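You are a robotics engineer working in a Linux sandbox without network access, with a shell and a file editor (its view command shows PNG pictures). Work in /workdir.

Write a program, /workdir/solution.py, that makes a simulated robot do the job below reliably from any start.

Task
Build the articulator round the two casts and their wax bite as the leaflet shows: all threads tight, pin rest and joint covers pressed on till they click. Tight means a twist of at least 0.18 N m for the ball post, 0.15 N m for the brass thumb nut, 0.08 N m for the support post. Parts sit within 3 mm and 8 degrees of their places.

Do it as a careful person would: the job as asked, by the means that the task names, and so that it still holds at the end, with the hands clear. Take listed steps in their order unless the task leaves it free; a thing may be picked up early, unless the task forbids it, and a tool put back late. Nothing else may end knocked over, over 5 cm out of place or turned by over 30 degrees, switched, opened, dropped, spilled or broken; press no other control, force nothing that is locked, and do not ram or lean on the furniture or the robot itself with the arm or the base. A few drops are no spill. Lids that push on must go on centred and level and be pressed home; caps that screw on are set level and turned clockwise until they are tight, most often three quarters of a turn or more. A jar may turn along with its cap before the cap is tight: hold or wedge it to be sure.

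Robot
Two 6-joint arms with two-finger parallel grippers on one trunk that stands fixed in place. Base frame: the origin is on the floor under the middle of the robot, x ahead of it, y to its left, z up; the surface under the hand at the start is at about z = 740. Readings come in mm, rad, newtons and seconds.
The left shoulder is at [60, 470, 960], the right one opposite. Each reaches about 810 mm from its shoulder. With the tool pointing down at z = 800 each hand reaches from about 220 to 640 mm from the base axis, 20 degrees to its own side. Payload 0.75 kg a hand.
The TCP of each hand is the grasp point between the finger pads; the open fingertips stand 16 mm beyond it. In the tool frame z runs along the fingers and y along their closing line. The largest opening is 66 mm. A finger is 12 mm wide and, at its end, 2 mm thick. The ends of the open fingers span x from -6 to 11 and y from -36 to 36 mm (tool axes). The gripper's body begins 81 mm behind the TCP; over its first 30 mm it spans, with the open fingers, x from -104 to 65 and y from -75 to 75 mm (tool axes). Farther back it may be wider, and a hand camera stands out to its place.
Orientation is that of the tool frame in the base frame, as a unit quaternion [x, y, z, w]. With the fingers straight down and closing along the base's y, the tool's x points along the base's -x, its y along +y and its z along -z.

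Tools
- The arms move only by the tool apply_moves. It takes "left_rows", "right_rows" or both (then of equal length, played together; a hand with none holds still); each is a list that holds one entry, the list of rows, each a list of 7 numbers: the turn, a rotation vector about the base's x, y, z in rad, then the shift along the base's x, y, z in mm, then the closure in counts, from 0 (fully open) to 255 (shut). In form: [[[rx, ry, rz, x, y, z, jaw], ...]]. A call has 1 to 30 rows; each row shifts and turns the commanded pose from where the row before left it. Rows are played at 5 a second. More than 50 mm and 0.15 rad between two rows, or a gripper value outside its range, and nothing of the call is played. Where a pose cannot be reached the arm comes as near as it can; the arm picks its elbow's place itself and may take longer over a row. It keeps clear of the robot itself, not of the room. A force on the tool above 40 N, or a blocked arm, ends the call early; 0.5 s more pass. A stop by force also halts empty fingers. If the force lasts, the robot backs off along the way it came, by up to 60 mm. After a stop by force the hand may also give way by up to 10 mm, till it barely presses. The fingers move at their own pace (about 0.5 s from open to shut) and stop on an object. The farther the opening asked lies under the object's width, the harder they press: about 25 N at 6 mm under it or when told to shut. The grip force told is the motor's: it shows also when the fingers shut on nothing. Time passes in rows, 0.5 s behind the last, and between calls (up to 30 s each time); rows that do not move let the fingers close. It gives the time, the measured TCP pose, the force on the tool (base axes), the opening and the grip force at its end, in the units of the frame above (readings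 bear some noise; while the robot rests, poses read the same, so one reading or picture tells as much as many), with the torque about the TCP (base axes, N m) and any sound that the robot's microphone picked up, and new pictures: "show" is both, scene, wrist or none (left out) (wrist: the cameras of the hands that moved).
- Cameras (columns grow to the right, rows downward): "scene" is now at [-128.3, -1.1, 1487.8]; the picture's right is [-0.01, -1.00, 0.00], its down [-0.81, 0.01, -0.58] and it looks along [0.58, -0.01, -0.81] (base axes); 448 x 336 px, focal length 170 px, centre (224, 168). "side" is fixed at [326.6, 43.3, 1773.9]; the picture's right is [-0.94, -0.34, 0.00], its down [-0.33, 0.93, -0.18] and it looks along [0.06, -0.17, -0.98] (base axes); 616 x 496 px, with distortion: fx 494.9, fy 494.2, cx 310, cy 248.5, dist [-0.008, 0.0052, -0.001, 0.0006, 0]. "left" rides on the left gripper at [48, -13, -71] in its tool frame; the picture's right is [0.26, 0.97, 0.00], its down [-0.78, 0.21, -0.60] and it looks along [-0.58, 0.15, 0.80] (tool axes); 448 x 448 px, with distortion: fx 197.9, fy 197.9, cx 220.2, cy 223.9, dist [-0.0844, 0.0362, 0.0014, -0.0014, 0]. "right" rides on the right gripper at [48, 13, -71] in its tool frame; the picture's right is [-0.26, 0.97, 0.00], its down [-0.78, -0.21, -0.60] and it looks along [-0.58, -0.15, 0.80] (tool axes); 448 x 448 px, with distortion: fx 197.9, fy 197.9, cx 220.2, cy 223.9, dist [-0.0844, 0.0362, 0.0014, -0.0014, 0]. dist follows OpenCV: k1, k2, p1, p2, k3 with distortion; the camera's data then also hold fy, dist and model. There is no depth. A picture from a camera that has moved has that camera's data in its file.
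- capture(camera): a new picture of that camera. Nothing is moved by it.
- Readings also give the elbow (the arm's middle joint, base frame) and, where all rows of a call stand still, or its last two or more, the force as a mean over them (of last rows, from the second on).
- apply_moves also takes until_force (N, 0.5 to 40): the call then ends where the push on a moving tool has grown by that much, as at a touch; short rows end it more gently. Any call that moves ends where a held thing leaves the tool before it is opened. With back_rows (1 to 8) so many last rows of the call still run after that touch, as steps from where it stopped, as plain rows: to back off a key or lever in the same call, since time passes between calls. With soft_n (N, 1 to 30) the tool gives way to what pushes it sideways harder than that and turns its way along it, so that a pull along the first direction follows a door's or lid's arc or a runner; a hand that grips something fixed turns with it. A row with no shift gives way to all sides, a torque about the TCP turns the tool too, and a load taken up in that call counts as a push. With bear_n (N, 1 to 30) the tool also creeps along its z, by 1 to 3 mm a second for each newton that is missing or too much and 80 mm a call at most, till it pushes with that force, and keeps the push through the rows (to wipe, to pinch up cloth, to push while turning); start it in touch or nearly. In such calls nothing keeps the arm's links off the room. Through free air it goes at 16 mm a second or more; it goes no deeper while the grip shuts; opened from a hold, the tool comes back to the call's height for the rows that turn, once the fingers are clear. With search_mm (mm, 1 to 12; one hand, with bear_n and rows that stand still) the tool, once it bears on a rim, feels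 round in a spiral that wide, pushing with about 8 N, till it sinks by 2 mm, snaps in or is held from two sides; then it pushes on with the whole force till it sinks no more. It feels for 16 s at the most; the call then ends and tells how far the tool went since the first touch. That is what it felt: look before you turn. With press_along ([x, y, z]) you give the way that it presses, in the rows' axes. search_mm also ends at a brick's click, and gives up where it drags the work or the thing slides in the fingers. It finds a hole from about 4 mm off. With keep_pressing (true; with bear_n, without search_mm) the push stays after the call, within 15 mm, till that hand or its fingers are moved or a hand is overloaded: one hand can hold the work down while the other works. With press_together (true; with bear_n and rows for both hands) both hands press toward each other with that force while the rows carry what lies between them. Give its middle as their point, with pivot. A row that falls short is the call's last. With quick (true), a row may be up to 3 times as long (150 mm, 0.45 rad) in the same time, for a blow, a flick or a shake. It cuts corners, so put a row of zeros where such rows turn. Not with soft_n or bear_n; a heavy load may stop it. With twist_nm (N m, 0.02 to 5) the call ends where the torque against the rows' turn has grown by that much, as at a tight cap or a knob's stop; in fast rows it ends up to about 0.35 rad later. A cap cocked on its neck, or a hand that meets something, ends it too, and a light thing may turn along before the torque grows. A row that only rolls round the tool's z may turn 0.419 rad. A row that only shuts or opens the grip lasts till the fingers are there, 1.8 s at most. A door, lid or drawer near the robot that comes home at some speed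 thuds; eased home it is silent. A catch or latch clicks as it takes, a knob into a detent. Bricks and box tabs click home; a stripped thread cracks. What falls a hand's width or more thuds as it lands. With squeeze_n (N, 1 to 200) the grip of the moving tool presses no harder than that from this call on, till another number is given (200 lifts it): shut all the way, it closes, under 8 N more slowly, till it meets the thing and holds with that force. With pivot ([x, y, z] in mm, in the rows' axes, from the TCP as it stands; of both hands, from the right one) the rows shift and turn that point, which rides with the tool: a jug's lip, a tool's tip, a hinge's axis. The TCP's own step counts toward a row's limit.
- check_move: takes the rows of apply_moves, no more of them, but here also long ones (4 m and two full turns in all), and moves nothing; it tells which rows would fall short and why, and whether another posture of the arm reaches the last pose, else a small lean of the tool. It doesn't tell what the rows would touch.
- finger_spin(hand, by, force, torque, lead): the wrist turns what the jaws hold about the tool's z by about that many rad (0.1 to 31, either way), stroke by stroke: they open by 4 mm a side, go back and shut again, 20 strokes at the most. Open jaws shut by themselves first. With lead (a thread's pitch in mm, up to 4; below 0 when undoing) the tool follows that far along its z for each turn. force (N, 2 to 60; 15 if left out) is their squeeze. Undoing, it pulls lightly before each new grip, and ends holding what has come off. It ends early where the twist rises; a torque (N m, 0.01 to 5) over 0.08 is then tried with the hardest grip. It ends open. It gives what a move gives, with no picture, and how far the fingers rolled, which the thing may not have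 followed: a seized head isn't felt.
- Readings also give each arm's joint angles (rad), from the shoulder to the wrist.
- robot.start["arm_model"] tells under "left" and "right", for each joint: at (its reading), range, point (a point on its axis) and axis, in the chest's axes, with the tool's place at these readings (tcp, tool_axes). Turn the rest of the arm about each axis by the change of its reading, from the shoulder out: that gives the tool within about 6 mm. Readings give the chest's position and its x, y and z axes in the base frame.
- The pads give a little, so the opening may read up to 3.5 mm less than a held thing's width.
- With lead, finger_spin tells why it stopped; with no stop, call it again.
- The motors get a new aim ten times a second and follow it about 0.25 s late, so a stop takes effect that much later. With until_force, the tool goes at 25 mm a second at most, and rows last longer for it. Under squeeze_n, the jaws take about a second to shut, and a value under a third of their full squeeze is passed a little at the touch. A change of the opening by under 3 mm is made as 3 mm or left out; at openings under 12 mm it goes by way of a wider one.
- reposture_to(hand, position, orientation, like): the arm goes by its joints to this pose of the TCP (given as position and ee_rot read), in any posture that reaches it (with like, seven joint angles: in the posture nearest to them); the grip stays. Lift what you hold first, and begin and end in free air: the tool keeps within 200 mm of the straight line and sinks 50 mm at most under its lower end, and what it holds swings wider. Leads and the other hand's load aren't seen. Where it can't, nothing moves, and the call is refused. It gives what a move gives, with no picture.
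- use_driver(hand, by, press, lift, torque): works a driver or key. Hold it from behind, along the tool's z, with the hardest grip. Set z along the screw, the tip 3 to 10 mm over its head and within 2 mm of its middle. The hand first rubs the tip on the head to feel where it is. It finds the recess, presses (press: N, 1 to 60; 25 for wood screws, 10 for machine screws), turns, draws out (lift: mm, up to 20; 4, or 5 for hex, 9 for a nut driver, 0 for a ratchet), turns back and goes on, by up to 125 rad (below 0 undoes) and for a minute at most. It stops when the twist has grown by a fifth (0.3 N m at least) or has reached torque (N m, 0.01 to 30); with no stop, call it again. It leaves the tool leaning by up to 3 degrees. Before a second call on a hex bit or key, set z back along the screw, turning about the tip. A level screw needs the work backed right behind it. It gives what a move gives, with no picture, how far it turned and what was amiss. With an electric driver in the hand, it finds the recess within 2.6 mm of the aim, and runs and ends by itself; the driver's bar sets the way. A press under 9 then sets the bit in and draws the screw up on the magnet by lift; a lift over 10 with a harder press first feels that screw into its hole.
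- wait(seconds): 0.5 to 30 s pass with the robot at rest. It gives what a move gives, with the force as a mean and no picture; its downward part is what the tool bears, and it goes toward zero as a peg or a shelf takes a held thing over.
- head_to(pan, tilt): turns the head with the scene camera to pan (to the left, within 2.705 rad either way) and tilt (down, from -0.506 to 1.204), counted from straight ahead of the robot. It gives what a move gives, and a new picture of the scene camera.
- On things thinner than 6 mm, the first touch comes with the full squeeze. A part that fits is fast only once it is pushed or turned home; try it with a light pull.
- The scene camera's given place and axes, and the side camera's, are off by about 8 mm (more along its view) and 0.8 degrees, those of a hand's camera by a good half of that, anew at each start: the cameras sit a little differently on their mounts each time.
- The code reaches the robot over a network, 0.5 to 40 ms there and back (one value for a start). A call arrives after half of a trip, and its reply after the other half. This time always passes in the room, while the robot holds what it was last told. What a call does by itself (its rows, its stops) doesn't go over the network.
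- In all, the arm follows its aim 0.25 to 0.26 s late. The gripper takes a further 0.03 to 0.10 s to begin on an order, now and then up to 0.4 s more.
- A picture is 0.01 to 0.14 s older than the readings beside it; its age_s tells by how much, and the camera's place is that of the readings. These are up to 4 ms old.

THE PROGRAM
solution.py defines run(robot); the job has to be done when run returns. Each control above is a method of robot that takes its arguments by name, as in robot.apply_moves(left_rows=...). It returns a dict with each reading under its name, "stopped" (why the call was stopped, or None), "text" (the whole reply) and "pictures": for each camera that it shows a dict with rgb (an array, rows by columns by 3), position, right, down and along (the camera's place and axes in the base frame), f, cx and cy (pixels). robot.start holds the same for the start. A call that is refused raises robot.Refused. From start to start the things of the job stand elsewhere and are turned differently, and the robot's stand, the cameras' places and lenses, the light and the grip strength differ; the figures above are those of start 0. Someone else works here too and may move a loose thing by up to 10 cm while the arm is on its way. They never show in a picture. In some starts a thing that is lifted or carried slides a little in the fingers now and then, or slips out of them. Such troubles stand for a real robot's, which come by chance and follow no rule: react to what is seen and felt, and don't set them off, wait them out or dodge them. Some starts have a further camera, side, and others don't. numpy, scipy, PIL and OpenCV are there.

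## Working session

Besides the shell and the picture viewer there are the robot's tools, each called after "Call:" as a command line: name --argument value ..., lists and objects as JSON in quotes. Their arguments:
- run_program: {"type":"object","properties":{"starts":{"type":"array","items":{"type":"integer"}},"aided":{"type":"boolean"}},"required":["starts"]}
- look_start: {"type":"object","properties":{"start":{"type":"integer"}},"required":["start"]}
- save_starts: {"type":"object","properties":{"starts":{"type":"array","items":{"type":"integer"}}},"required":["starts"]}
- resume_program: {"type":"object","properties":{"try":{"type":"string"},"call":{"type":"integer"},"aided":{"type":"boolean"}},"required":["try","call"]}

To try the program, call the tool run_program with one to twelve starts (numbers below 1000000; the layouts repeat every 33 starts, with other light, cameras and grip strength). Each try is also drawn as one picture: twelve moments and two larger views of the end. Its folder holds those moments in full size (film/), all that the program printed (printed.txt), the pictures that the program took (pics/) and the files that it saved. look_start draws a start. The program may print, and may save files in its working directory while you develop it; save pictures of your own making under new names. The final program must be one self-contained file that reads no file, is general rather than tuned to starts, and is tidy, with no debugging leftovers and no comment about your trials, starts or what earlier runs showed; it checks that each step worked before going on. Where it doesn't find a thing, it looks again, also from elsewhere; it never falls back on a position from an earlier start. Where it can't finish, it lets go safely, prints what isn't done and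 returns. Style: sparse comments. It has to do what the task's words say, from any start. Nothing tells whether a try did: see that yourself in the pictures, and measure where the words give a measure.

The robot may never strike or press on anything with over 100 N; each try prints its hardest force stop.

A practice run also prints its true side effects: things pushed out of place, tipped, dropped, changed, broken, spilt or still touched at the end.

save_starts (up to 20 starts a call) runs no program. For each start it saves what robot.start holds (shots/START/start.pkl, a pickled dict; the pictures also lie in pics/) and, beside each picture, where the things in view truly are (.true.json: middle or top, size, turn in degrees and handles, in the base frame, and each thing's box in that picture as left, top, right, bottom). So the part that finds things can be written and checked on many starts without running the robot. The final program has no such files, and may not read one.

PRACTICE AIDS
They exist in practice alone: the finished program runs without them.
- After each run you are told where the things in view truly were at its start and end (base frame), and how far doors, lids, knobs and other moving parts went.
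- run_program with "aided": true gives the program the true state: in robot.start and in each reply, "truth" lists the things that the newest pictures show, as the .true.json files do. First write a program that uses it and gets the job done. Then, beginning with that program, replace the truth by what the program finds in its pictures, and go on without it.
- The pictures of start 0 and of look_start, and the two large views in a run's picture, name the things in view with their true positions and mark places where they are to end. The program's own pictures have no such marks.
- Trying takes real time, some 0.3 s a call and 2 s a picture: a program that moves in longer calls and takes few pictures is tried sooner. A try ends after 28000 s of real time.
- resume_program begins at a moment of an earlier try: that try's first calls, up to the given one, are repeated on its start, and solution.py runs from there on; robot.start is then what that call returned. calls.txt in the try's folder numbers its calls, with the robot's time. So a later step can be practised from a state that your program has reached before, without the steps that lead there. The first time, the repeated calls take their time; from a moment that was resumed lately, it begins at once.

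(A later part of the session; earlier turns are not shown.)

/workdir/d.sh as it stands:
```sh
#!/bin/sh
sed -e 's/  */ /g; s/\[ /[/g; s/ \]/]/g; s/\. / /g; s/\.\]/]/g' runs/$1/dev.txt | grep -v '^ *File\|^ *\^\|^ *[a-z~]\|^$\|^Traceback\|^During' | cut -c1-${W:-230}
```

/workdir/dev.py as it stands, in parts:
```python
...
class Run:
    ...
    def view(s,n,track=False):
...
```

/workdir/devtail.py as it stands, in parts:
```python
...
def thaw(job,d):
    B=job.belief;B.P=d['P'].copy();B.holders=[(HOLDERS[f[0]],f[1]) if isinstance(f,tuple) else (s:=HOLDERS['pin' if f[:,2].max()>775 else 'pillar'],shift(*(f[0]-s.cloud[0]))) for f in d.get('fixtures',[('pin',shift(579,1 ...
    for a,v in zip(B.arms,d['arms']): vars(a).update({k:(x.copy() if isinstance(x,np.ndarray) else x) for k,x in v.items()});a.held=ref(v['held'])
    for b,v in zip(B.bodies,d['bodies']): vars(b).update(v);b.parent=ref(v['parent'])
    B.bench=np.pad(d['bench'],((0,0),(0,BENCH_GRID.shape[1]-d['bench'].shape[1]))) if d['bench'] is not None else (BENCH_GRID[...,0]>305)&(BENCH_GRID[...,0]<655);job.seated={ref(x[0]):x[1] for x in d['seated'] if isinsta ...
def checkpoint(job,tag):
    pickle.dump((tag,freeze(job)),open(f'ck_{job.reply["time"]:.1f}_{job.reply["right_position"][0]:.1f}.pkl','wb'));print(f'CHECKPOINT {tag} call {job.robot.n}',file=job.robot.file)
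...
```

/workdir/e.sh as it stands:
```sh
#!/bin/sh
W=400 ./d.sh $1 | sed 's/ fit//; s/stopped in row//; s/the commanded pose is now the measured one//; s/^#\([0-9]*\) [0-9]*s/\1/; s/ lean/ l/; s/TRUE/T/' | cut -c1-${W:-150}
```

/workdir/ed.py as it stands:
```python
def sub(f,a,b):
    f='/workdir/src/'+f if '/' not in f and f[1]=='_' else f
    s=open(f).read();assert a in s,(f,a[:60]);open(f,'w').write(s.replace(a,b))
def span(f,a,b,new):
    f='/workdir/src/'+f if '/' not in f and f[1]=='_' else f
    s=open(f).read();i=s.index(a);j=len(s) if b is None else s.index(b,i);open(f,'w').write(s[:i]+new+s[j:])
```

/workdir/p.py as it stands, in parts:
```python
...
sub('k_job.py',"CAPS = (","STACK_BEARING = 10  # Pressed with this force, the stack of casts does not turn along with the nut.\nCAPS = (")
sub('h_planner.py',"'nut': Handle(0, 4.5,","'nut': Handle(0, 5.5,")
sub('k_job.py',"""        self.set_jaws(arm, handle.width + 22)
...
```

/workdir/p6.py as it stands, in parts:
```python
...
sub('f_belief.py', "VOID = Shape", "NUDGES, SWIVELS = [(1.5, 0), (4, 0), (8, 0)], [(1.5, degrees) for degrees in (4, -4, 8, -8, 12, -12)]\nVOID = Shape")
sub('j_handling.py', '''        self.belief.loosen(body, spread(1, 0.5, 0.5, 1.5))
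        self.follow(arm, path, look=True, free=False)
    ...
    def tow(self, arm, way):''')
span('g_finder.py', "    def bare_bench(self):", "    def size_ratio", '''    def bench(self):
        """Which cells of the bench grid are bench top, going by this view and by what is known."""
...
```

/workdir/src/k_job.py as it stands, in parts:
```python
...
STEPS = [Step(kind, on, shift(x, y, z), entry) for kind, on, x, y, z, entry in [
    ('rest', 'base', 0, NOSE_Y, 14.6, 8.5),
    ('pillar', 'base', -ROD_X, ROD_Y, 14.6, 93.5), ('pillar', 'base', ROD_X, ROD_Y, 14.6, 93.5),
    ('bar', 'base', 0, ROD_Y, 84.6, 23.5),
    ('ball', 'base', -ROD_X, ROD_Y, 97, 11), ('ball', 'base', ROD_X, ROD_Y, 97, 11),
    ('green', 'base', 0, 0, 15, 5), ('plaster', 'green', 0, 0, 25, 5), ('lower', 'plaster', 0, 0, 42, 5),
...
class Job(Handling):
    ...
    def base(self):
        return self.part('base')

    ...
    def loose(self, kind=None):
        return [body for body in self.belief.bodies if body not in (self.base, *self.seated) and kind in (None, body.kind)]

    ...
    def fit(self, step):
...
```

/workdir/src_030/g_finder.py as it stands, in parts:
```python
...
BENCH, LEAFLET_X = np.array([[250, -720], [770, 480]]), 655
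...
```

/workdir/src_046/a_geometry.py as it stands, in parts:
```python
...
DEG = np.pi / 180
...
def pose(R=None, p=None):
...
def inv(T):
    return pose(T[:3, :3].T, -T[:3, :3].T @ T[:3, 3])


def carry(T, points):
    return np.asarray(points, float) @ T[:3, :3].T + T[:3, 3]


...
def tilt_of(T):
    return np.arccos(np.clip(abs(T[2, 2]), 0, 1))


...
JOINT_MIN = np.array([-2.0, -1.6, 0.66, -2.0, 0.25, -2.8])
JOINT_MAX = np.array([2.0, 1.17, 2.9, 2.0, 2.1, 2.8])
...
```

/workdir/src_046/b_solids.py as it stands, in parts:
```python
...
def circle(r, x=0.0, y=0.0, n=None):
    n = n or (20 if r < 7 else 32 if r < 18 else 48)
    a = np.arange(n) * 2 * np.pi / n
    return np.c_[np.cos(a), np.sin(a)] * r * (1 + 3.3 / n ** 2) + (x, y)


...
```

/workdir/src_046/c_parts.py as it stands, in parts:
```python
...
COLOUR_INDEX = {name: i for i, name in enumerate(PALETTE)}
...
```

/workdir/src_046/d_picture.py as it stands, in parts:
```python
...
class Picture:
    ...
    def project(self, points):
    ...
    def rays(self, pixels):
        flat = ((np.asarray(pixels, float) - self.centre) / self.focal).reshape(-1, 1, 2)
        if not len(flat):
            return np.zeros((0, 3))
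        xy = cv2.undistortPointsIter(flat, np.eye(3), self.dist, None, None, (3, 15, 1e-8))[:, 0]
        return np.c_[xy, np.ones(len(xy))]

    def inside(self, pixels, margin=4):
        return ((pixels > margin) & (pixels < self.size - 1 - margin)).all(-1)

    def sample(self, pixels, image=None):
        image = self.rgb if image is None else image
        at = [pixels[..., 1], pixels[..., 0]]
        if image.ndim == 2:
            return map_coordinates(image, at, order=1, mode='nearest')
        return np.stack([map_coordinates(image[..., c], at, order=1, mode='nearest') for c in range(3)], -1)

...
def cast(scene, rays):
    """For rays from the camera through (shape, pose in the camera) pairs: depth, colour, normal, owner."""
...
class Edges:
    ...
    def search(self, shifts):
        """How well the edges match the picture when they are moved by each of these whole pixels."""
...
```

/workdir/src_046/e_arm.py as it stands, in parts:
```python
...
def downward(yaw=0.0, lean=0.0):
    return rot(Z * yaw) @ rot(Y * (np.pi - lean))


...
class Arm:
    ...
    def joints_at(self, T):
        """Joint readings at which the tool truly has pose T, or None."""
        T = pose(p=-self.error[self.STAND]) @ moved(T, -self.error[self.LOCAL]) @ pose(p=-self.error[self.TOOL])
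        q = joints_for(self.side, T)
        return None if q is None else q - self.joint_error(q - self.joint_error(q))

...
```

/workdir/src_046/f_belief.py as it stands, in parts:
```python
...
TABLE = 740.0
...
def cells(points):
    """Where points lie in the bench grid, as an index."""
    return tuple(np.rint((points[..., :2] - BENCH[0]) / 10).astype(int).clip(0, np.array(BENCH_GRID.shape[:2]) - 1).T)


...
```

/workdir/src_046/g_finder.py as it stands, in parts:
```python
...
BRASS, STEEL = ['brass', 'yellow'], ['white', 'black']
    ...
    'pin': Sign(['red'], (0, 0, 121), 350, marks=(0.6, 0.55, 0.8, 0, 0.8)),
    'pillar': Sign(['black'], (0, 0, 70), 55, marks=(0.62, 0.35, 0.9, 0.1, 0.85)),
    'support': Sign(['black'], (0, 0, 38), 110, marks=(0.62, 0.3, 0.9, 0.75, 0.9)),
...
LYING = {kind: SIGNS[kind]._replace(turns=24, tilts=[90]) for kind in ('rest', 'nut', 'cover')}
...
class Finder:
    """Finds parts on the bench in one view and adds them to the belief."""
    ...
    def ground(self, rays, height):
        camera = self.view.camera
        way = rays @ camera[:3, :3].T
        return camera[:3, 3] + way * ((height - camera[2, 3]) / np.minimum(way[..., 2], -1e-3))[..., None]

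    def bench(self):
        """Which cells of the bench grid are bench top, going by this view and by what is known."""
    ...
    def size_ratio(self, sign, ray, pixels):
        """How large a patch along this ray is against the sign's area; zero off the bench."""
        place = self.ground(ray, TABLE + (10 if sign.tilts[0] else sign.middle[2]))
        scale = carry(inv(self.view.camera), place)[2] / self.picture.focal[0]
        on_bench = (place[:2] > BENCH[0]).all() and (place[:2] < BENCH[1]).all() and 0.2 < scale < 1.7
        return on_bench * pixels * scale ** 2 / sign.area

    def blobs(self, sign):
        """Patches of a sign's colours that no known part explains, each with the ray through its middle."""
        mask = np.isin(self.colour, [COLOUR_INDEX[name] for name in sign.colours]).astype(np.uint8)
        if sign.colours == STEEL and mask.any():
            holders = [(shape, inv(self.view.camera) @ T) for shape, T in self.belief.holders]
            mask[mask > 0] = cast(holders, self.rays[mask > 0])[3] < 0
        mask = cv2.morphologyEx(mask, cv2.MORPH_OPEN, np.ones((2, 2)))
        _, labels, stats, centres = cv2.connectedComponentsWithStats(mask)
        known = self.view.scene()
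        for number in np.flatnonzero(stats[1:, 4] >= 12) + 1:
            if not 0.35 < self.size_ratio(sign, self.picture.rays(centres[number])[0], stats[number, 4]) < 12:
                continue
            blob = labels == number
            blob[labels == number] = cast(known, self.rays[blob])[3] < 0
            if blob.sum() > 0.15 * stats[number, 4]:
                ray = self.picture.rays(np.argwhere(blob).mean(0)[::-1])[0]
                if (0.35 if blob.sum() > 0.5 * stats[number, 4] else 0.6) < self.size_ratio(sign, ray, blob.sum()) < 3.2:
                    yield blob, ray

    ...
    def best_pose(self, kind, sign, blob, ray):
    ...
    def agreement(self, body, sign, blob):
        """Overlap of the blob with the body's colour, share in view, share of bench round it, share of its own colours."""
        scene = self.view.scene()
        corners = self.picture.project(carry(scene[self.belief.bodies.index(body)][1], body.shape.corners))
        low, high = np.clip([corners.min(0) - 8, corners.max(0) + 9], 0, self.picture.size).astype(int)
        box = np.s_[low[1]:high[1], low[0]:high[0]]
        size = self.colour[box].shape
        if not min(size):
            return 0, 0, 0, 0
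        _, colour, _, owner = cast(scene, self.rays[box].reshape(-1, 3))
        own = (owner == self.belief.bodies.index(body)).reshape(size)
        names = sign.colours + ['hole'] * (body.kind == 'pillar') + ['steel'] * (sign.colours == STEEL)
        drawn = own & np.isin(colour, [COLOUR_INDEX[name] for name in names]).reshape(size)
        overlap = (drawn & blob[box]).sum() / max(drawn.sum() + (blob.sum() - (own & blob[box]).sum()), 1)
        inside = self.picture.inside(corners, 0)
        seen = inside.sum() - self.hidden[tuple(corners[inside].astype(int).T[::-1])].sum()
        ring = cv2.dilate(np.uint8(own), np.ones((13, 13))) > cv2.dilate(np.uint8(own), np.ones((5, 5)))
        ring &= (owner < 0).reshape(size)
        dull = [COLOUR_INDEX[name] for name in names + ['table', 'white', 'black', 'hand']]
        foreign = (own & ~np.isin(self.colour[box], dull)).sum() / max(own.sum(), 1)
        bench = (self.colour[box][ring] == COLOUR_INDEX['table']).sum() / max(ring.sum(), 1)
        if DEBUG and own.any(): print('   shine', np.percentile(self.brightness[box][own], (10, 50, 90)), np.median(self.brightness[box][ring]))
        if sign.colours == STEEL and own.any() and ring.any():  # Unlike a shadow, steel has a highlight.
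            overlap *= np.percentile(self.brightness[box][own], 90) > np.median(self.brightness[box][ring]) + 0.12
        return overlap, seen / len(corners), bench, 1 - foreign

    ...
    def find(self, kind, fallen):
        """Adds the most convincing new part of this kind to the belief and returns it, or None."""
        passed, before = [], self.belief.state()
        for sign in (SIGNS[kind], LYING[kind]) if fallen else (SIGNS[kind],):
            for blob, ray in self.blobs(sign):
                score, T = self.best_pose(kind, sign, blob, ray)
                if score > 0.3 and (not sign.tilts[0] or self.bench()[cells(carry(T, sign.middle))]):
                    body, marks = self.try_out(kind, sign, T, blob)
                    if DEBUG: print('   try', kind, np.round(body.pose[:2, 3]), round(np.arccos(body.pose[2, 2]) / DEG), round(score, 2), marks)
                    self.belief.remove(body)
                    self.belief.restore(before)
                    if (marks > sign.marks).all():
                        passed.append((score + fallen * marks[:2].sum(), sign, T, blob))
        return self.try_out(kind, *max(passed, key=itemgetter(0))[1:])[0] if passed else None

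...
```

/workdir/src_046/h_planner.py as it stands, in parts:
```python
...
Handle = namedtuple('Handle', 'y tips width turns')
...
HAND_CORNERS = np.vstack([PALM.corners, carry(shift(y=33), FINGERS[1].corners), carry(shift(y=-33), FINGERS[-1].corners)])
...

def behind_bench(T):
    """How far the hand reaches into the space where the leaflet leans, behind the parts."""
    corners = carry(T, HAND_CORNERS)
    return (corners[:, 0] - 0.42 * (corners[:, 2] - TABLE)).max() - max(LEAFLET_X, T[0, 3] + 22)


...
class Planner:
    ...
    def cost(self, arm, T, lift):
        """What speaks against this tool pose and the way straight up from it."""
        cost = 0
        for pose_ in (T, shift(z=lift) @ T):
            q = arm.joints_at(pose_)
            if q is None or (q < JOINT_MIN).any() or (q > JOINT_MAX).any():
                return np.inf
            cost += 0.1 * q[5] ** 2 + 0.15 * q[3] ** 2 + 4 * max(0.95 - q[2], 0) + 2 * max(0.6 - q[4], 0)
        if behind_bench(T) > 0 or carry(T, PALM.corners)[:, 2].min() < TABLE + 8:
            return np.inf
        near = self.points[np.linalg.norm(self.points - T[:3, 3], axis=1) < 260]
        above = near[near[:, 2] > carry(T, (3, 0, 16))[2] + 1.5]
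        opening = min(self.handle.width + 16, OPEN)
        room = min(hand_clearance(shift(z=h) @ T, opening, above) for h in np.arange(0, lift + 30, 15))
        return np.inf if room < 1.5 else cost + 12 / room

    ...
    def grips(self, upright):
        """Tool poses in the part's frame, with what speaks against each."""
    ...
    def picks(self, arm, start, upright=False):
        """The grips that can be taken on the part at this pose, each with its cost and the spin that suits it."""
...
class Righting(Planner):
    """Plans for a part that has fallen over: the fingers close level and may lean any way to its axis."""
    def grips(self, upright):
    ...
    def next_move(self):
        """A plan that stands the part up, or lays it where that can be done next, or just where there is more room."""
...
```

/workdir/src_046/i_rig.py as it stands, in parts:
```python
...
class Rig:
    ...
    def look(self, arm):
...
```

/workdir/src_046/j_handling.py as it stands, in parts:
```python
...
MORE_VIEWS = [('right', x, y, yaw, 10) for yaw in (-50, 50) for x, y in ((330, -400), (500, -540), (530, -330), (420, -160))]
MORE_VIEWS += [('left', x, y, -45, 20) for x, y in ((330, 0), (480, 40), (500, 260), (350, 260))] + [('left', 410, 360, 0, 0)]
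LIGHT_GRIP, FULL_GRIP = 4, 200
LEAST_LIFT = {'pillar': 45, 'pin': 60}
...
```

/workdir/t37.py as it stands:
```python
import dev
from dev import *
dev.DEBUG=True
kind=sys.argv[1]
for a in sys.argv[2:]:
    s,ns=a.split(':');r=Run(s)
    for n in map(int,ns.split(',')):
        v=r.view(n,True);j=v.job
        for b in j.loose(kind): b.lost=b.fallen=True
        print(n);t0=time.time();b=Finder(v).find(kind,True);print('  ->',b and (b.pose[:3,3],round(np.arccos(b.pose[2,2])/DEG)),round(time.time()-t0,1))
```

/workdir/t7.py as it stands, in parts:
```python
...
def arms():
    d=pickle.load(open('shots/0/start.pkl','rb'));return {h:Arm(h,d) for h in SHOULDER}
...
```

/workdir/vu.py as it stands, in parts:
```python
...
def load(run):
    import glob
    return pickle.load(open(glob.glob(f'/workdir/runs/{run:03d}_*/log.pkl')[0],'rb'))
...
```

View /workdir/v/a.png

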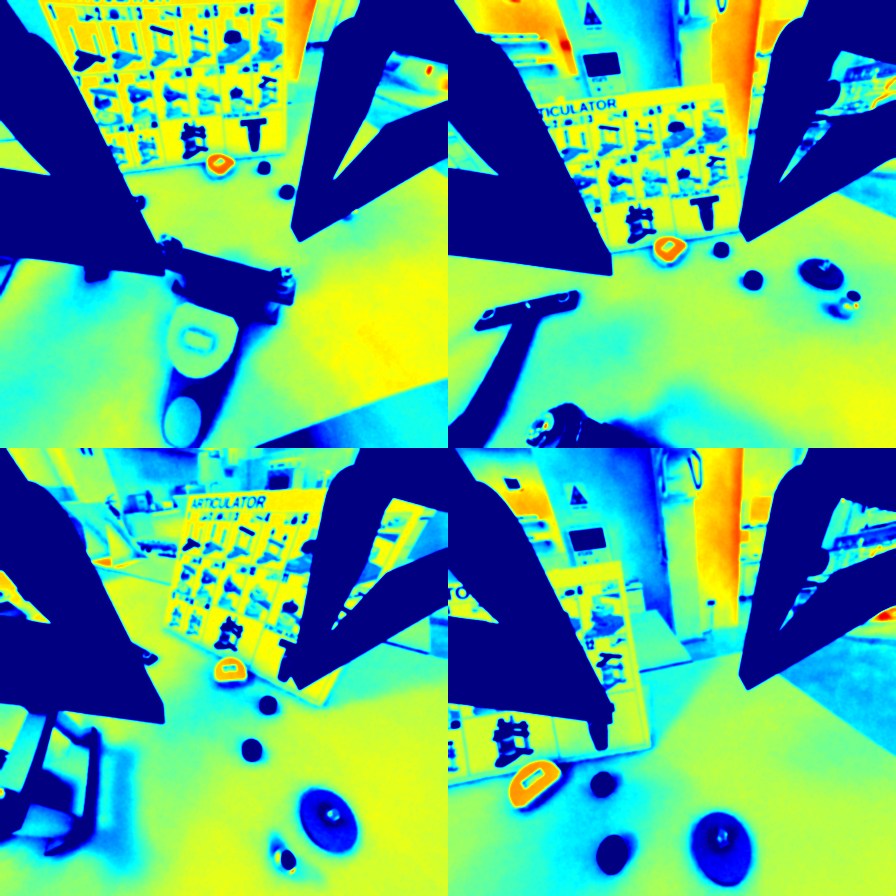

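```bash
cd /workdir; cat > t45.py <<'E'
from dev import *
def foot(v):
    f=Finder(v)
    xs=np.arange(640,760,1.);res=[]
    for y in range(-300,200,40):
        P=np.c_[xs,np.full(len(xs),y),np.full(len(xs),740)];Q=carry(inv(v.camera),P)
        px=v.picture.project(Q);t=v.picture.sample(px,np.float32(f.colour==COLOUR_INDEX['table']))>.5
        ok=v.picture.inside(px).all() and v.picture.sample(px,np.float32(f.hidden)).max()==0 and Q[:,2].max()<330 and Q[:,2].min()>0
        res.append(f'{640+t.sum():4d}' if ok and t[:12].all() else '   .')
    return ''.join(res)
print('      ',''.join(f'{y:4d}' for y in range(-300,200,40)))
for d in sorted(glob.glob('runs/046_*'))[:12]:
    r=Run(os.path.basename(d));k=0
    for line in open(d+'/dev.txt'):
        if ' hover ' in line and 'W[' in line and float(line.split('W[')[1].split()[0])>570 and k<2:
            n=int(line.split()[0][1:]);print(d[-3:],n,foot(r.view(n,True)));k+=1
E
python t45.py
```

```text
       -300-260-220-180-140-100 -60 -20  20  60 100 140 180
135 482    .   .   .   .   .   .   .   .   .   .   .   .   .
135 699    .   .   .   .   .   .   .   .   .   .   .   .   .
138 428    . 732   . 698   .   .   .   .   .   .   .   .   .
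152 606    .   .   .   .   .   .   .   .   .   .   .   .   .
152 608    .   .   .   .   .   .   .   .   .   .   .   .   .
154 474    .   .   .   .   .   .   .   .   .   .   .   .   .
154 476    .   .   .   .   .   .   .   .   .   .   .   .   .
156 465    .   .   .   .   .   .   .   .   .   .   .   .   .
156 762    .   .   .   .   .   .   .   .   .   .   .   .   .
157 425  719   .   .   .   .   .   .   .   .   .   .   .   .
157 447    .   .   .   .   .   .   .   .   .   .   .   .   .
158 494    .   .   .   .   .   .   .   .   .   .   .   .   .
158 496    .   .   .   .   .   .   .   .   .   .   .   .   .
160 525    .   .   .   .   .   .   .   .   .   .   .   .   .
160 539    .   .   .   .   .   .   .   .   .   .   .   .   .
161 514  700   .   .   .   .   .   .   .   .   .   .   .   .
161 530    .   .   .   .   .   .   .   .   .   .   .   .   .
163 512  713 719 728   .   .   .   .   .   .   .   .   .   .
163 726    .   .   .   .   .   .   .   .   .   .   .   .   .
164 670    .   .   .   .   .   .   .   .   .   .   .   .   .
164 685    .   .   .   .   .   .   .   .   .   .   .   .   .
```

```bash
cd /workdir; cat > t45.py <<'E'
from dev import *
out=[]
for s,n in (('046_start138',428),('046_start138',448),('046_start163',512),('046_start135',699),('046_start152',606),('046_start164',670)):
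    v=Run(s).view(n,True);a=cv2.cvtColor(v.picture.rgb.astype(np.uint8),cv2.COLOR_RGB2BGR).copy()
    for x,c in ((680,(0,0,255)),(700,(0,255,0)),(720,(255,0,0)),(740,(0,255,255))):
        P=np.c_[np.full(40,x),np.linspace(-300,200,40),np.full(40,740)];Q=carry(inv(v.camera),P)
        for p in v.picture.project(Q[(Q[:,2]>20)&(np.abs(Q[:,:2]).max(1)<1.4*Q[:,2])]): cv2.circle(a,tuple(map(int,p)),1,c,-1)
    out.append(a[::-1,::-1])
cv2.imwrite('v/a.png',np.vstack([np.hstack(out[i:i+3]) for i in range(0,len(out),3)]))
E
python t45.py
```

```text
(no output)
```

View /workdir/v/a.png

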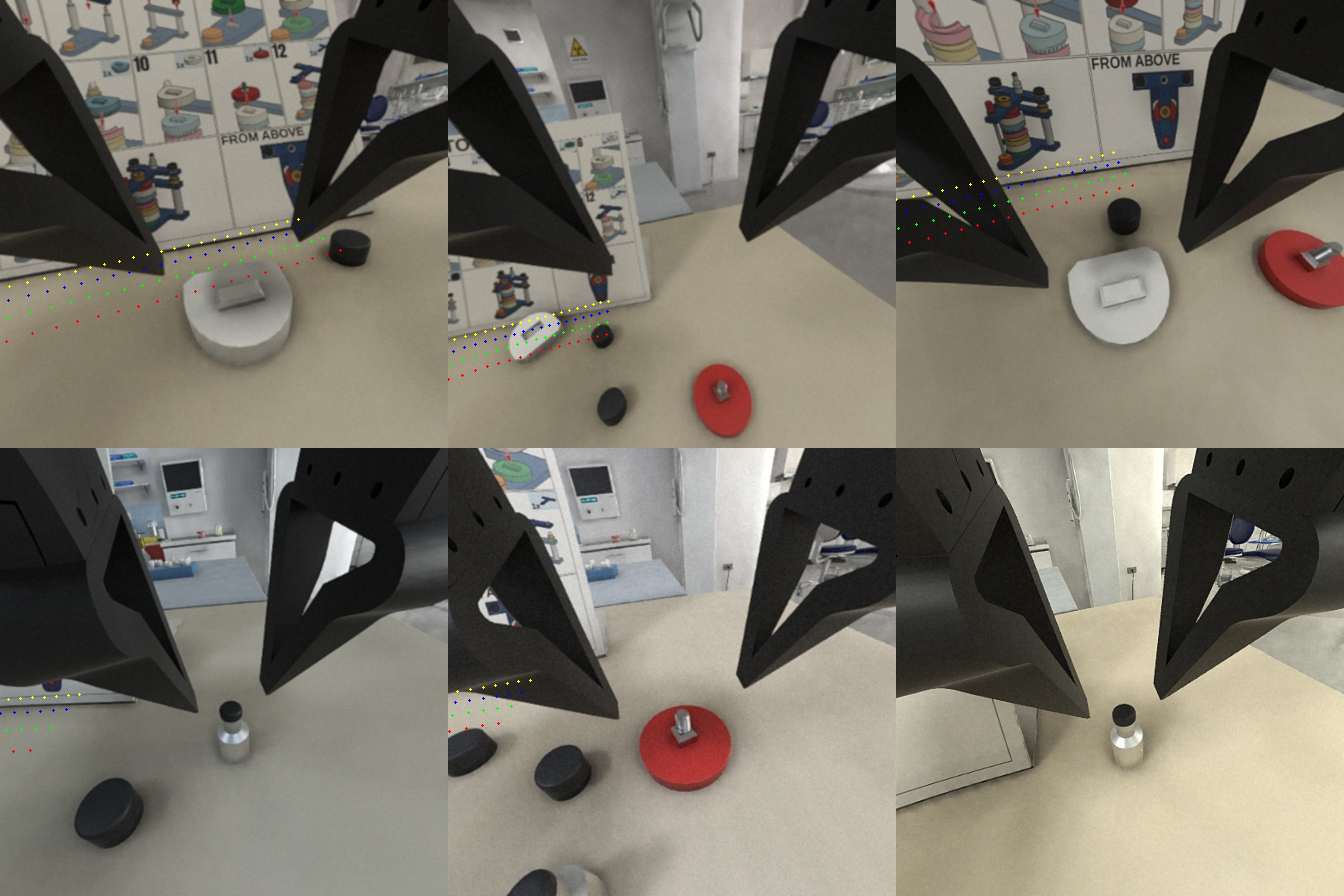

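```bash
cd /workdir; cat ed.py; python - <<'E'
from ed import sub
sub('g_finder.py',"marks=(0.62, 0.35, 0.9, 0.1, 0.85))","marks=(0.5, 0.35, 0.9, 0.1, 0.9))")
sub('g_finder.py',"""        if sign.colours == STEEL and mask.any():
            holders""","""        behind = (mask > 0) & (np.abs(self.ground(self.rays, TABLE)[..., 0] - LEAFLET_X - 165) < 150)
        if 'white' in sign.colours and sign.tilts[0] and behind.any():  # Plaster and steel outshine the leaflet.
            mask[behind] = self.brightness[behind] > np.median(self.brightness[behind]) + 0.09
        if 'white' in sign.colours and mask.any():
            holders""")
sub('g_finder.py',"""                if score > 0.3 and (not sign.tilts[0] or self.bench()[cells(carry(T, sign.middle))]):""",
"""                if score > 0.3 and (not sign.tilts[0] or self.bench()[cells(np.minimum(T[:3, 3], LEAFLET_X - 15))]):""")
sub('g_finder.py',"""/ max(ring.sum(), 1)
""","""/ max(ring.sum(), 1)
        bench += 0.3 * (body.pose[0, 3] > LEAFLET_X and sign.tilts[0] != 0)
""")
E
python t37.py plaster 046_start138:440,442,444,446,448,452,460,474,476,482,484 | grep -v shine
```

```text
def sub(f,a,b):
    f='/workdir/src/'+f if '/' not in f and f[1]=='_' else f
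    s=open(f).read();assert a in s,(f,a[:60]);open(f,'w').write(s.replace(a,b))
def span(f,a,b,new):
    f='/workdir/src/'+f if '/' not in f and f[1]=='_' else f
    s=open(f).read();i=s.index(a);j=len(s) if b is None else s.index(b,i);open(f,'w').write(s[:i]+new+s[j:])
440
  -> None 0.5
442
  -> None 0.1
444
   try plaster [ 707. -202.] 0 0.35 [0.27 0.71 0.82 0.81 1.  ]
   try plaster [ 698. -205.] 166 0.56 [0.69 0.65 0.72 1.15 1.  ]
  -> None 0.8
446
  -> None 0.1
448
   try plaster [ 698. -204.] 167 0.57 [0.72 0.62 1.   1.04 1.  ]
  -> None 0.6
452
  -> None 0.2
460
  -> None 0.1
474
  -> None 0.1
476
  -> None 0.1
482
  -> None 0.2
484
  -> None 0.2
```

```bash
cd /workdir; python - <<'E'
from dev import *
r=Run('046_start138');out=[]
for n in (440,442,446):
    v=r.view(n,True);f=Finder(v);a=cv2.cvtColor(v.picture.rgb.astype(np.uint8),cv2.COLOR_RGB2BGR).copy()
    mask=np.uint8(f.colour==COLOUR_INDEX['white'])
    behind = (mask > 0) & (np.abs(f.ground(f.rays, TABLE)[..., 0] - LEAFLET_X - 165) < 150)
    mask[behind] = f.brightness[behind] > np.median(f.brightness[behind]) + 0.09
    a[mask>0]=(255,0,255);out.append(a[::-1,::-1])
    for blob,ray in f.blobs(LYING['plaster']): print(n,blob.sum(),f.ground(ray,750),f.size_ratio(LYING['plaster'],ray,blob.sum()),f.best_pose('plaster',LYING['plaster'],blob,ray)[0])
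cv2.imwrite('v/a.png',np.vstack([np.hstack(out[i:i+3]) for i in range(0,len(out),3)]))
E
```

```text
440 6190 [ 267.6 -278.   750. ] 2.8198583288894037 0.18796905990910312
```

View /workdir/v/a.png

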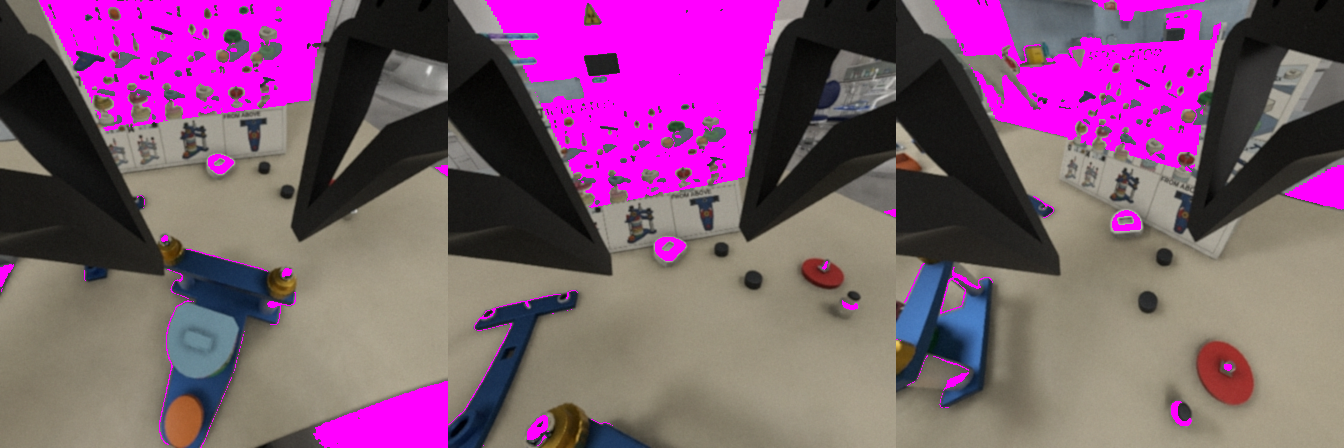

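```bash
cd /workdir; python - <<'E'
from ed import sub,span
span('g_finder.py',"    def blobs(self, sign):","        mask = cv2.morphologyEx(mask, cv2.MORPH_OPEN",'''    def without_greys(self, mask):
        """Takes the holders out of a mask of whitish things, and the leaflet, which plaster and steel outshine."""
        holders = [(shape, inv(self.view.camera) @ T) for shape, T in self.belief.holders]
        mask[mask > 0] = cast(holders, self.rays[mask > 0])[3] < 0
        labels, x = cv2.connectedComponents(mask)[1], self.ground(self.rays, TABLE)[..., 0]
        leaflet = np.isin(labels, np.unique(labels[(mask > 0) & (x > BENCH[1, 0] + 80)])) & (x < BENCH[1, 0] + 200)
        if leaflet.any():
            mask[leaflet] = self.brightness[leaflet] > np.median(self.brightness[leaflet]) + 0.09
        return mask

    def blobs(self, sign):
        """Patches of a sign's colours that no known part explains, each with the ray through its middle."""
        mask = np.isin(self.colour, [COLOUR_INDEX[name] for name in sign.colours]).astype(np.uint8)
''')
sub('g_finder.py',"""        mask = cv2.morphologyEx(mask, cv2.MORPH_OPEN, np.ones((2, 2)))
""","""        mask = cv2.morphologyEx(mask, cv2.MORPH_OPEN, np.ones((2, 2)))
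        if 'white' in sign.colours and mask.any():
            mask = self.without_greys(mask)
""")
sub('g_finder.py',"""        bench += 0.3 * (body.pose[0, 3] > LEAFLET_X and sign.tilts[0] != 0)
""","""        if 'white' in sign.colours and body.pose[0, 3] > LEAFLET_X:
            overlap, bench = overlap + 0.15, bench + 0.3
""")
sub('j_handling.py',""" + [('left', 410, 360, 0, 0)]
""","""
MORE_VIEWS += [('left', 410, 360, 0, 0), ('left', 590, 80, -20, 25), ('right', 600, -190, 15, 25)]
""")
from dev import *
r=Run('046_start138');v=r.view(440)
for side,x,y,yaw,lean in MORE_VIEWS[-2:]:
    T=pose(downward(yaw * DEG, lean * DEG), (x, y, TABLE + 210));print(v.job.arms[side].joints_at(T),behind_bench(T),(T@v.job.arms[side].mount)[:3,3])
print(JOINT_MIN,JOINT_MAX)
E
python t37.py plaster 046_start138:444,448,460,474,476,482,484 | grep -v shine; grep -n "def downward" -A6 src/*.py
```

```text
[-0.69  1.02  0.35  0.18  1.4  -0.35] -126.6848680216757 [515.52  87.88 989.1 ]
[ 0.5   0.63  1.07 -0.07  1.01  0.31] -119.45216516299058 [ 526.54 -195.32  991.05]
[-2.   -1.6   0.66 -2.    0.25 -2.8 ] [2.   1.17 2.9  2.   2.1  2.8 ]
444
   try plaster [ 707. -202.] 0 0.35 [0.27 0.86 0.82 1.11 1.  ]
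   try plaster [ 684. -215.] 90 0.41 [0.41 0.88 0.85 1.06 1.  ]
  -> None 0.8
448
   try plaster [ 697. -200.] 0 0.43 [0.38 0.83 1.   1.04 1.  ]
   try plaster [ 698. -204.] 167 0.56 [0.72 0.85 1.   1.04 1.  ]
  -> (array([ 698.08, -204.42,  762.66]), 167) 0.6
460
  -> None 0.2
474
  -> None 0.2
476
  -> None 0.1
482
  -> None 0.2
484
  -> None 0.2
src/e_arm.py:17:def downward(yaw=0.0, lean=0.0):
src/e_arm.py-18-    return rot(Z * yaw) @ rot(Y * (np.pi - lean))
src/e_arm.py-19-
src/e_arm.py-20-
src/e_arm.py-21-def lever(point):
src/e_arm.py-22-    """Turns a shift and a turn about a point into the same motion about the origin."""
src/e_arm.py-23-    M = np.eye(6)
```

```bash
cd /workdir; python - <<'E'
from ed import sub,span
sub('j_handling.py',"('left', 590, 80, -20, 25)","('left', 570, 110, -25, 30)")
from dev import *
r=Run('046_start138');v=r.view(448,True);j=v.job
for side,x,y,yaw,lean in MORE_VIEWS[-2:]:
    T=pose(downward(yaw * DEG, lean * DEG), (x, y, TABLE + 210));print(v.job.arms[side].joints_at(T),(T@v.job.arms[side].mount)[:3,3])
j.search(v);b=j.loose('plaster')[0];print(b.pose[:3,3],b.lost,b.fallen)
t=time.time()
for handle in [None,Handle(0,0,b.shape.height,1)]:
    R=Righting(j.belief,b,handle);print([len(R.picks(a,b.pose)) for a in j.belief.arms]);p=R.next_move()
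    if p: print(p.cost,p.arm.side,tilt_of(b.pose@p.grip)/DEG,p.way[-1][:3,3],np.arccos(p.way[-1][2,2])/DEG,behind_bench(b.pose@p.grip))
print(time.time()-t)
R=Righting(j.belief,b);a=j.arms['right']
for g,_ in R.grips(False):
    T=b.pose@g;q=a.joints_at(T)
    if q is not None and T[2,2]<-.45 and (q>JOINT_MIN).all() and (q<JOINT_MAX).all(): print(round(tilt_of(T)/DEG),T[2,1].round(2),behind_bench(T).round(1),carry(T,HAND_CORNERS)[:,0].max().round(),T[0,3].round())
print(carry(b.pose,b.shape.corners)[:,0].max())
E
```

```text
[-0.67  0.66  1.05  0.18  0.96 -0.29] [493.65 125.66 982.61]
[ 0.5   0.63  1.07 -0.07  1.01  0.31] [ 526.54 -195.32  991.05]
[ 698.08 -204.42  762.66] False True
[0, 0]
[0, 0]
0.7838547229766846
31 0.01 4.5 744.0 693.0
34 0.01 4.9 739.0 692.0
37 0.01 5.2 733.0 692.0
40 0.01 5.5 731.0 692.0
43 0.01 5.8 729.0 691.0
46 0.01 6.1 727.0 691.0
49 0.01 6.3 725.0 690.0
52 0.01 6.5 724.0 690.0
55 0.01 6.7 724.0 690.0
58 0.01 6.8 724.0 689.0
58 -0.01 9.6 724.0 687.0
55 -0.01 9.7 725.0 687.0
52 -0.01 9.8 725.0 687.0
49 -0.01 9.8 725.0 687.0
46 -0.01 9.8 725.0 687.0
43 -0.01 9.8 726.0 687.0
40 -0.01 9.7 728.0 688.0
37 -0.01 9.6 730.0 688.0
34 -0.01 9.4 734.0 688.0
31 -0.01 9.3 738.0 688.0
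725.941301468352
```

```bash
cd /workdir; grep -n behind_bench src/*.py; python - <<'E'
from ed import sub,span
sub('h_planner.py',"def behind_bench(T):","def behind_bench(T, width):")
sub('h_planner.py',"where the leaflet leans, behind the parts.","where the leaflet leans, behind a part of that width.")
sub('h_planner.py',"max(LEAFLET_X, T[0, 3] + 22)","max(LEAFLET_X, T[0, 3] + max(22, width / 2 + 3))")
sub('h_planner.py',"behind_bench(T) > 0","behind_bench(T, self.handle.width) > 0")
from dev import *
r=Run('046_start138');v=r.view(448,True);j=v.job
j.search(v);b=j.loose('plaster')[0];print(b.pose[:3,3],b.lost,b.fallen)
t=time.time()
for handle in [None]:
    R=Righting(j.belief,b,handle);print([len(R.picks(a,b.pose)) for a in j.belief.arms]);p=R.next_move()
    if p: print(p.cost,p.arm.side,tilt_of(b.pose@p.grip)/DEG,p.way[-1][:3,3],np.arccos(p.way[-1][2,2])/DEG)
print(time.time()-t)
E
cat > ex14.py <<'E'
def main(robot):
    job=Job(robot);run,n=RUN
    h=open(f'/workdir/runs/{run}/looks.pkl','rb')
    while (l:=pickle.load(h))[0]<n: pass
    thaw(job,{**l[2],'P':l[2]['P'].astype(float)});robot.n=n;job.active=None
    try:
        job.look(job.arms[l[1]]);job.base.lost=True
        while len(job.seated)<UPTO:
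            job.fit(STEPS[len(job.seated)]);checkpoint(job,f'step {len(job.seated)}')
    except Trouble as t:
        traceback.print_exc(file=robot.file);job.doubts.append(str(t))
    print(job.doubts,robot.n,'calls',round(_time.process_time()),'cpu')
RUN,UPTO=('046_start138',440),12
E
sh mk.sh ex14.py; sed -n 438,441p runs/046_start138/calls.txt
```

```text
src/h_planner.py:36:def behind_bench(T):
src/h_planner.py:62:        if behind_bench(T) > 0 or carry(T, PALM.corners)[:, 2].min() < TABLE + 8:
[ 698.08 -204.42  762.66] False True
[0, 9]
6.200723229760555 right 31.409572807574147 [ 470.   -562.47  762.59] 167.0
6.662704944610596
438 1075.0 s apply_moves
439 1075.8 s reposture_to
440 1079.7 s apply_moves
441 1081.2 s reposture_to
```

Call:
resume_program --try "046_start138" --call 440

```text
start 138: the program ran to its end; ended at 1303 s after 79 calls; force stops 0; side effects: none; picture: runs/047_start138/film.png
truly, at the start (base frame, mm): articulator base middle [481.0, -137.0, 794.0], turned -95.0 degrees; pillar middle [528.0, 185.0, 781.0], turned -90.0 degrees; pillar middle [476.0, 185.0, 781.0], turned -90.0 degrees; cross bar middle [405.0, 30.0, 746.0], turned -111.0 degrees; green mounting plate middle [340.0, -409.0, 747.0], turned -61.0 degrees; plaster block middle [647.0, -207.0, 751.0], turned -92.0 degrees; lower cast middle [452.0, -428.0, 752.0], turned -88.0 degrees; wax bite middle [375.0, -320.0, 745.0], turned -90.0 degrees; upper cast middle [470.0, -329.0, 754.0], turned -108.0 degrees; plaster block middle [442.0, -530.0, 751.0], turned -104.0 degrees; red mounting plate middle [571.0, -422.0, 756.0], turned -83.0 degrees; upper arm middle [576.0, 29.0, 751.0], turned -90.0 degrees; guide pin middle [579.0,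 186.0, 812.0], turned -90.0 degrees; ball post middle [314.0, -96.0, 758.0], turned -82.0 degrees; ball post middle [335.0, -171.0, 758.0], turned -104.0 degrees; pin rest middle [336.0, -245.0, 748.0], turned -95.0 degrees
truly, at the end (base frame, mm): articulator base middle [372.0, -116.0, 794.0], turned -122.0 degrees; pillar middle [400.0, -198.0, 790.0], turned -152.0 degrees; pillar middle [457.0, -104.0, 790.0], turned -170.0 degrees; cross bar middle [428.0, -150.0, 831.0], turned -121.0 degrees; green mounting plate middle [374.0, -117.0, 762.0], turned -122.0 degrees; plaster block middle [375.0, -115.0, 844.0], turned -122.0 degrees; lower cast middle [374.0, -116.0, 794.0], turned -122.0 degrees; wax bite middle [371.0, -113.0, 807.0], turned -122.0 degrees; upper cast middle [375.0, -115.0, 823.0], turned -122.0 degrees; plaster block middle [374.0, -117.0, 776.0], turned -122.0 degrees; red mounting plate middle [571.0, -422.0, 756.0], turned -83.0 degrees; upper arm middle [576.0, 29.0, 751.0], turned -90.0 degrees; guide pin middle [579.0, 186.0, 812.0], turned -90.0 degrees; ball post middle [457.0, -104.0, 855.0], turned -69.0 degrees; ball post middle [400.0, -197.0, 855.0], turned -126.0 degrees; pin rest middle [320.0, -84.0, 763.0], turned -124.0 degrees
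[] 519 calls 18 cpu
```

```bash
cd /workdir; W=170 ./e.sh 046_start157 | awk '/CHECKPOINT step 14/{f=1} /CHECKPOINT step 15/{f=0} f' | tail -22; W=150 ./e.sh 047_start138 | grep -v " aim \| over \| in " | head -50
```

```text
548 stroke nut 0.7 B[1.9 2 135.4] y104.1 t0.7 r w28.3 l0 F[7 9 9] 2.63 0.01
555 regrip nut 0.67 B[2 1.8 134.3] y103.4 t0.7 r w28.3 l0 F[2 0 2]
557 stroke nut 0.67 B[2 1.8 134.3] y103.4 t0.7 r w28.3 l1 F[-5 -2 14] 0.03 0.04
558 stroke nut 0.67 B[2 1.8 134.3] y103.4 t0.7 r w28.3 l0 F[9 11 8] 2.63 0.02
564 regrip nut 0.61 B[2.1 1.8 133.6] y103.0 t0.7 r w28.5 l0 F[2 3 10]
566 stroke nut 0.61 B[2.1 1.8 133.6] y103.0 t0.7 r w28.3 l1 F[-4 -2 14] 0.02 0.03
567 stroke nut 0.61 B[2.1 1.8 133.6] y103.0 t0.7 r w28.3 l0 F[8 10 9] 2.62 0.07
574 regrip nut 0.58 B[2 1.6 132.4] y103.0 t0.7 r w28.3 l0 F[-4 -5 -0]
576 stroke nut 0.58 B[2 1.6 132.4] y103.0 t0.7 r w28.3 l1 F[0 1 17] 0.04 0.05
 #577 apply_moves {'twist_nm': 0.12} STOP  12 (right hand): the torque grew by the amount asked;  []
578 stroke nut 0.58 B[2 1.6 132.4] y103.0 t0.7 r w28.3 l0 F[0 1 1] 1.34 -0.38
587 regrip nut 0.57 B[2.4 0.5 131.1] y102.5 t0.7 r w29.0 l0 F[1 4 -0]
595 hover plaster 0.6 B[1.6 1.4 93.4] y-5.6 t0.1 r w66.0 l1 F[1 3 3]
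597 aim plaster None B[1.6 1.4 93.4] y-5.6 t0.1 r w66.0 l1 F[1 1 2] [-0.4 0.1 -0 0 0 -0]
598 shut plaster None B[0.1 1.6 93.4] y-3.3 t0.1 r w57.5 l0 F[-0 -0 4]
601 squared plaster 0.92 B[1.1 -0.1 92.4] y-0.1 t0.7 r w66.0 l1 F[-0 1 -4]
610 regrip nut 0.67 B[2.4 1.2 130.8] y101.8 t2.8 r w28.3 l0 F[1 2 0]
 #612 apply_moves {'twist_nm': 0.12} STOP  8 (right hand): the torque grew by the amount asked;  []
613 stroke nut 0.67 B[2.4 1.2 130.8] y101.8 t2.8 r w28.3 l0 F[1 3 3] -1.86 -0.34
622 regrip nut 0.59 B[2.5 0.5 131] y100.6 t2.7 r w29.0 l0 F[-5 -5 1]
637 tighten r w28.5 l1 F[4 6 22] [0 5.6 2.6 9.1 12.1 13 11.5 7.3 15.2 13.9 16.3 15.3 17.4 17.7 12]
640 SEATED nut 0.46 B[2.3 -0.2 131.4] y100.8 t2.3 r w40.7 l1 F[2 2 -4] 0.97 0.98
446 examined plaster 0.62 W[698.8 -204.7 763.2] y-55.2 t13.8 r w65.9 l40 F[1 0 3] 166.25 True
450 examined plaster 0.65 W[698.4 -204.7 763.3] y-52.7 t13.7 r w65.9 l40 F[0 0 3] 166.32 True
454 examined plaster 0.58 W[698.2 -204.7 763.5] y-53.6 t13.6 r w65.9 l40 F[3 2 3] 166.36 True
459 hover plaster 0.99 W[697.7 -204.8 764.7] y-52.8 t14.6 r w65.9 l33 F[4 1 3]
463 shut plaster 0.92 W[698.2 -205.2 763.9] y-52.3 t13.6 r w57.3 l29 F[-16 -5 2]
464 lifted plaster 0.87 W[696.9 -206.7 805.9] y-54.2 t12.7 r w57.3 l28 F[12 4 -4] False
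469 down plaster 1.0 W[471.4 -562.4 762.9] y-2.2 t17.0 r w57.3 l33 F[-8 2 5]
471 left plaster 1.0 W[471.9 -563 761.9] y-2.1 t13.3 r w65.9 l32 F[7 -4 -4]
473 examined plaster 0.86 W[472.3 -563 762.4] y5.7 t12.3 r w65.9 l0 F[7 -2 -2] 167.71 False
476 hover plaster 0.88 W[472.3 -563.1 762] y2.1 t12.6 r w65.9 l33 F[2 -0 3]
479 shut plaster 0.86 W[472.3 -563.2 762] y1.3 t12.6 r w57.3 l32 F[2 0 4]
480 lifted plaster 0.44 W[471.3 -562.9 805.7] y0.9 t12.6 r w57.3 l32 F[6 -1 -5] False
484 down plaster 0.98 W[469.3 -569.9 766.5] y-0.2 t89.4 r w57.3 l46 F[-6 3 8]
486 left plaster 0.96 W[469.6 -570.5 766.1] y-0.6 t89.9 r w65.9 l45 F[8 -3 -5]
488 examined plaster 0.94 W[469.5 -570.5 765.7] y-2.4 t89.9 r w65.9 l0 F[1 -1 3] 89.86 False
491 hover plaster 0.76 W[469.8 -570.5 765.5] y-1.1 t89.9 r w65.9 l24 F[2 1 3]
494 shut plaster 0.43 W[469.8 -570.4 765.7] y-1.0 t89.9 r w57.3 l24 F[-3 -1 2]
495 lifted plaster 0.1 W[468 -569.2 808.5] y-0.7 t89.4 r w57.3 l23 F[-1 0 -5] True
499 down plaster 0.87 W[474 -559.8 750.7] y90.1 t25.0 r w57.3 l41 F[-11 2 5]
501 left plaster 0.46 W[474.7 -559.9 749] y89.7 t25.7 r w65.9 l40 F[7 -1 -4]
503 examined plaster 0.71 W[472.6 -559.9 740] y89.9 t0.0 r w65.9 l0 F[7 -2 -3] 0.03 False
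505 hover plaster 0.71 W[472.5 -560 740] y89.9 t0.1 r w65.9 l0 F[2 0 2]
508 shut plaster 0.6 W[472.5 -560.7 740] y90.0 t0.2 r w57.1 l0 F[3 -1 5]
509 lifted plaster 0.89 W[470.9 -560.7 784.3] y90.1 t0.9 r w57.1 l1 F[-2 0 -5] False
519 sits plaster 0.8 B[-2.4 0.4 94.4] y-0.4 t0.8 r w65.9 l0 F[-2 -2 -5] 1.71 1.22 False
519 SEATED plaster 0.8 B[-2.4 0.4 94.4] y-0.4 t0.8 r w65.9 l0 F[-2 -2 -5] 1.71 1.22
CHECKPOINT step 12 call 519
```

```bash
cd /workdir; cat sum.py; for d in runs/04[36]_*; do echo -n "${d: -3} "; W=400 ./d.sh $(basename $d) | grep "tighten\|SEATED \(ball\|nut\|support\)" | python -c "
import sys,re
o=[]
for l in sys.stdin:
    if 'tighten' in l:
        v=sorted(map(float,l.split('[')[-1].strip(' ]\n').split()));o.append('%.0f(%d)'%((v[-1]+v[-2])/2,len(v)))
    else: o.append(l.split()[3][0]+' |')
print(*o)"; done
```

```text
import sys,glob,re,pickle,numpy as np
for d in sorted(glob.glob(f'runs/{sys.argv[1]}*')):
    t=open(d+'/dev.txt').read();c=[int(x) for x in re.findall(r'CHECKPOINT .* call (\d+)',t)]
    tw=[int(max(map(float,x.split()))) for x in re.findall(r'tighten .*\] \[(.*)\]',t)]
    print(d[9:],*np.diff(c),'| tw',*tw,'|',*[f'{n}:{x}' for n,x in re.findall(r'#(\d+) \d+s TROUBLE.*? t\d+\.?\d* ([a-z].*)',t)][:4],
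      *[f'{n}:sits {k} lost' for n,k in re.findall(r'#(\d+) \d+s sits (\w+).*True',t)][:4],*[f'{n}:exam{k}' for n,k in re.findall(r'#(\d+) \d+s examined (\w+)',t)][:4],*re.findall(r'#(\d+).*(thud|crack|force)',t)[:3],re.search(r'missing (.*)',t)[1].replace('[] []',''))
132 25(12) b | 28(9) b | 26(4) n | 16(9) s |
133 5(15) 25(11) b | 24(8) b | 22(4) n | 11(15) s |
134 3(15) 20(15) 25(5) b | 26(9) b | 25(6) n | 15(6) s |
136 26(9) b | 25(9) b | 22(13) n | 17(4) s |
140 17(15) 34(4) b | 25(11) b | 16(15) 24(4) n | 13(7) s |
142 15(15) 26(4) b | 25(10) b | 24(6) n | 14(10) s |
143 20(15) 25(3) b | 26(12) b | 16(15) 23(14) n | 15(10) s |
144 26(12) b | 19(15) 28(4) b | 15(15) 22(7) n | 14(3) s |
145 18(15) 29(4) b | 24(9) b | 23(6) n | 15(8) s |
146 28(10) b | 23(15) b | 26(7) n | 14(5) s |
150 20(15) 27(9) b | 27(15) b | 22(8) n | 14(5) s |
151 24(10) b | 23(15) b | 22(8) n | 15(9) s |
135 25(10) b | 22(15) b | 22(4) n | 14(4) s |
138 26(10) b | 24(6) b |
152 17(15) 26(6) b | 29(14) b | 22(13) n | 14(5) s |
153 
154 4(15) 25(12) b | 29(10) b | 17(15) 32(4) n | 15(4) s |
156 23(15) b | 27(15) b | 22(6) n | 14(5) s |
157 27(12) b | 25(14) b | 18(15) n | 13(4) s |
158 26(12) b | 24(15) b | 20(15) n | 14(10) s |
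160 3(15) 26(12) b | 9(15) 25(7) b | 24(9) n | 14(8) s |
161 24(8) b | 24(9) b | 22(12) n | 15(9) s |
163 25(9) b | 20(15) 24(6) b | 25(14) n | 16(5) s |
164 19(15) 32(4) b | 26(9) b | 24(7) n | 15(8) s |
```

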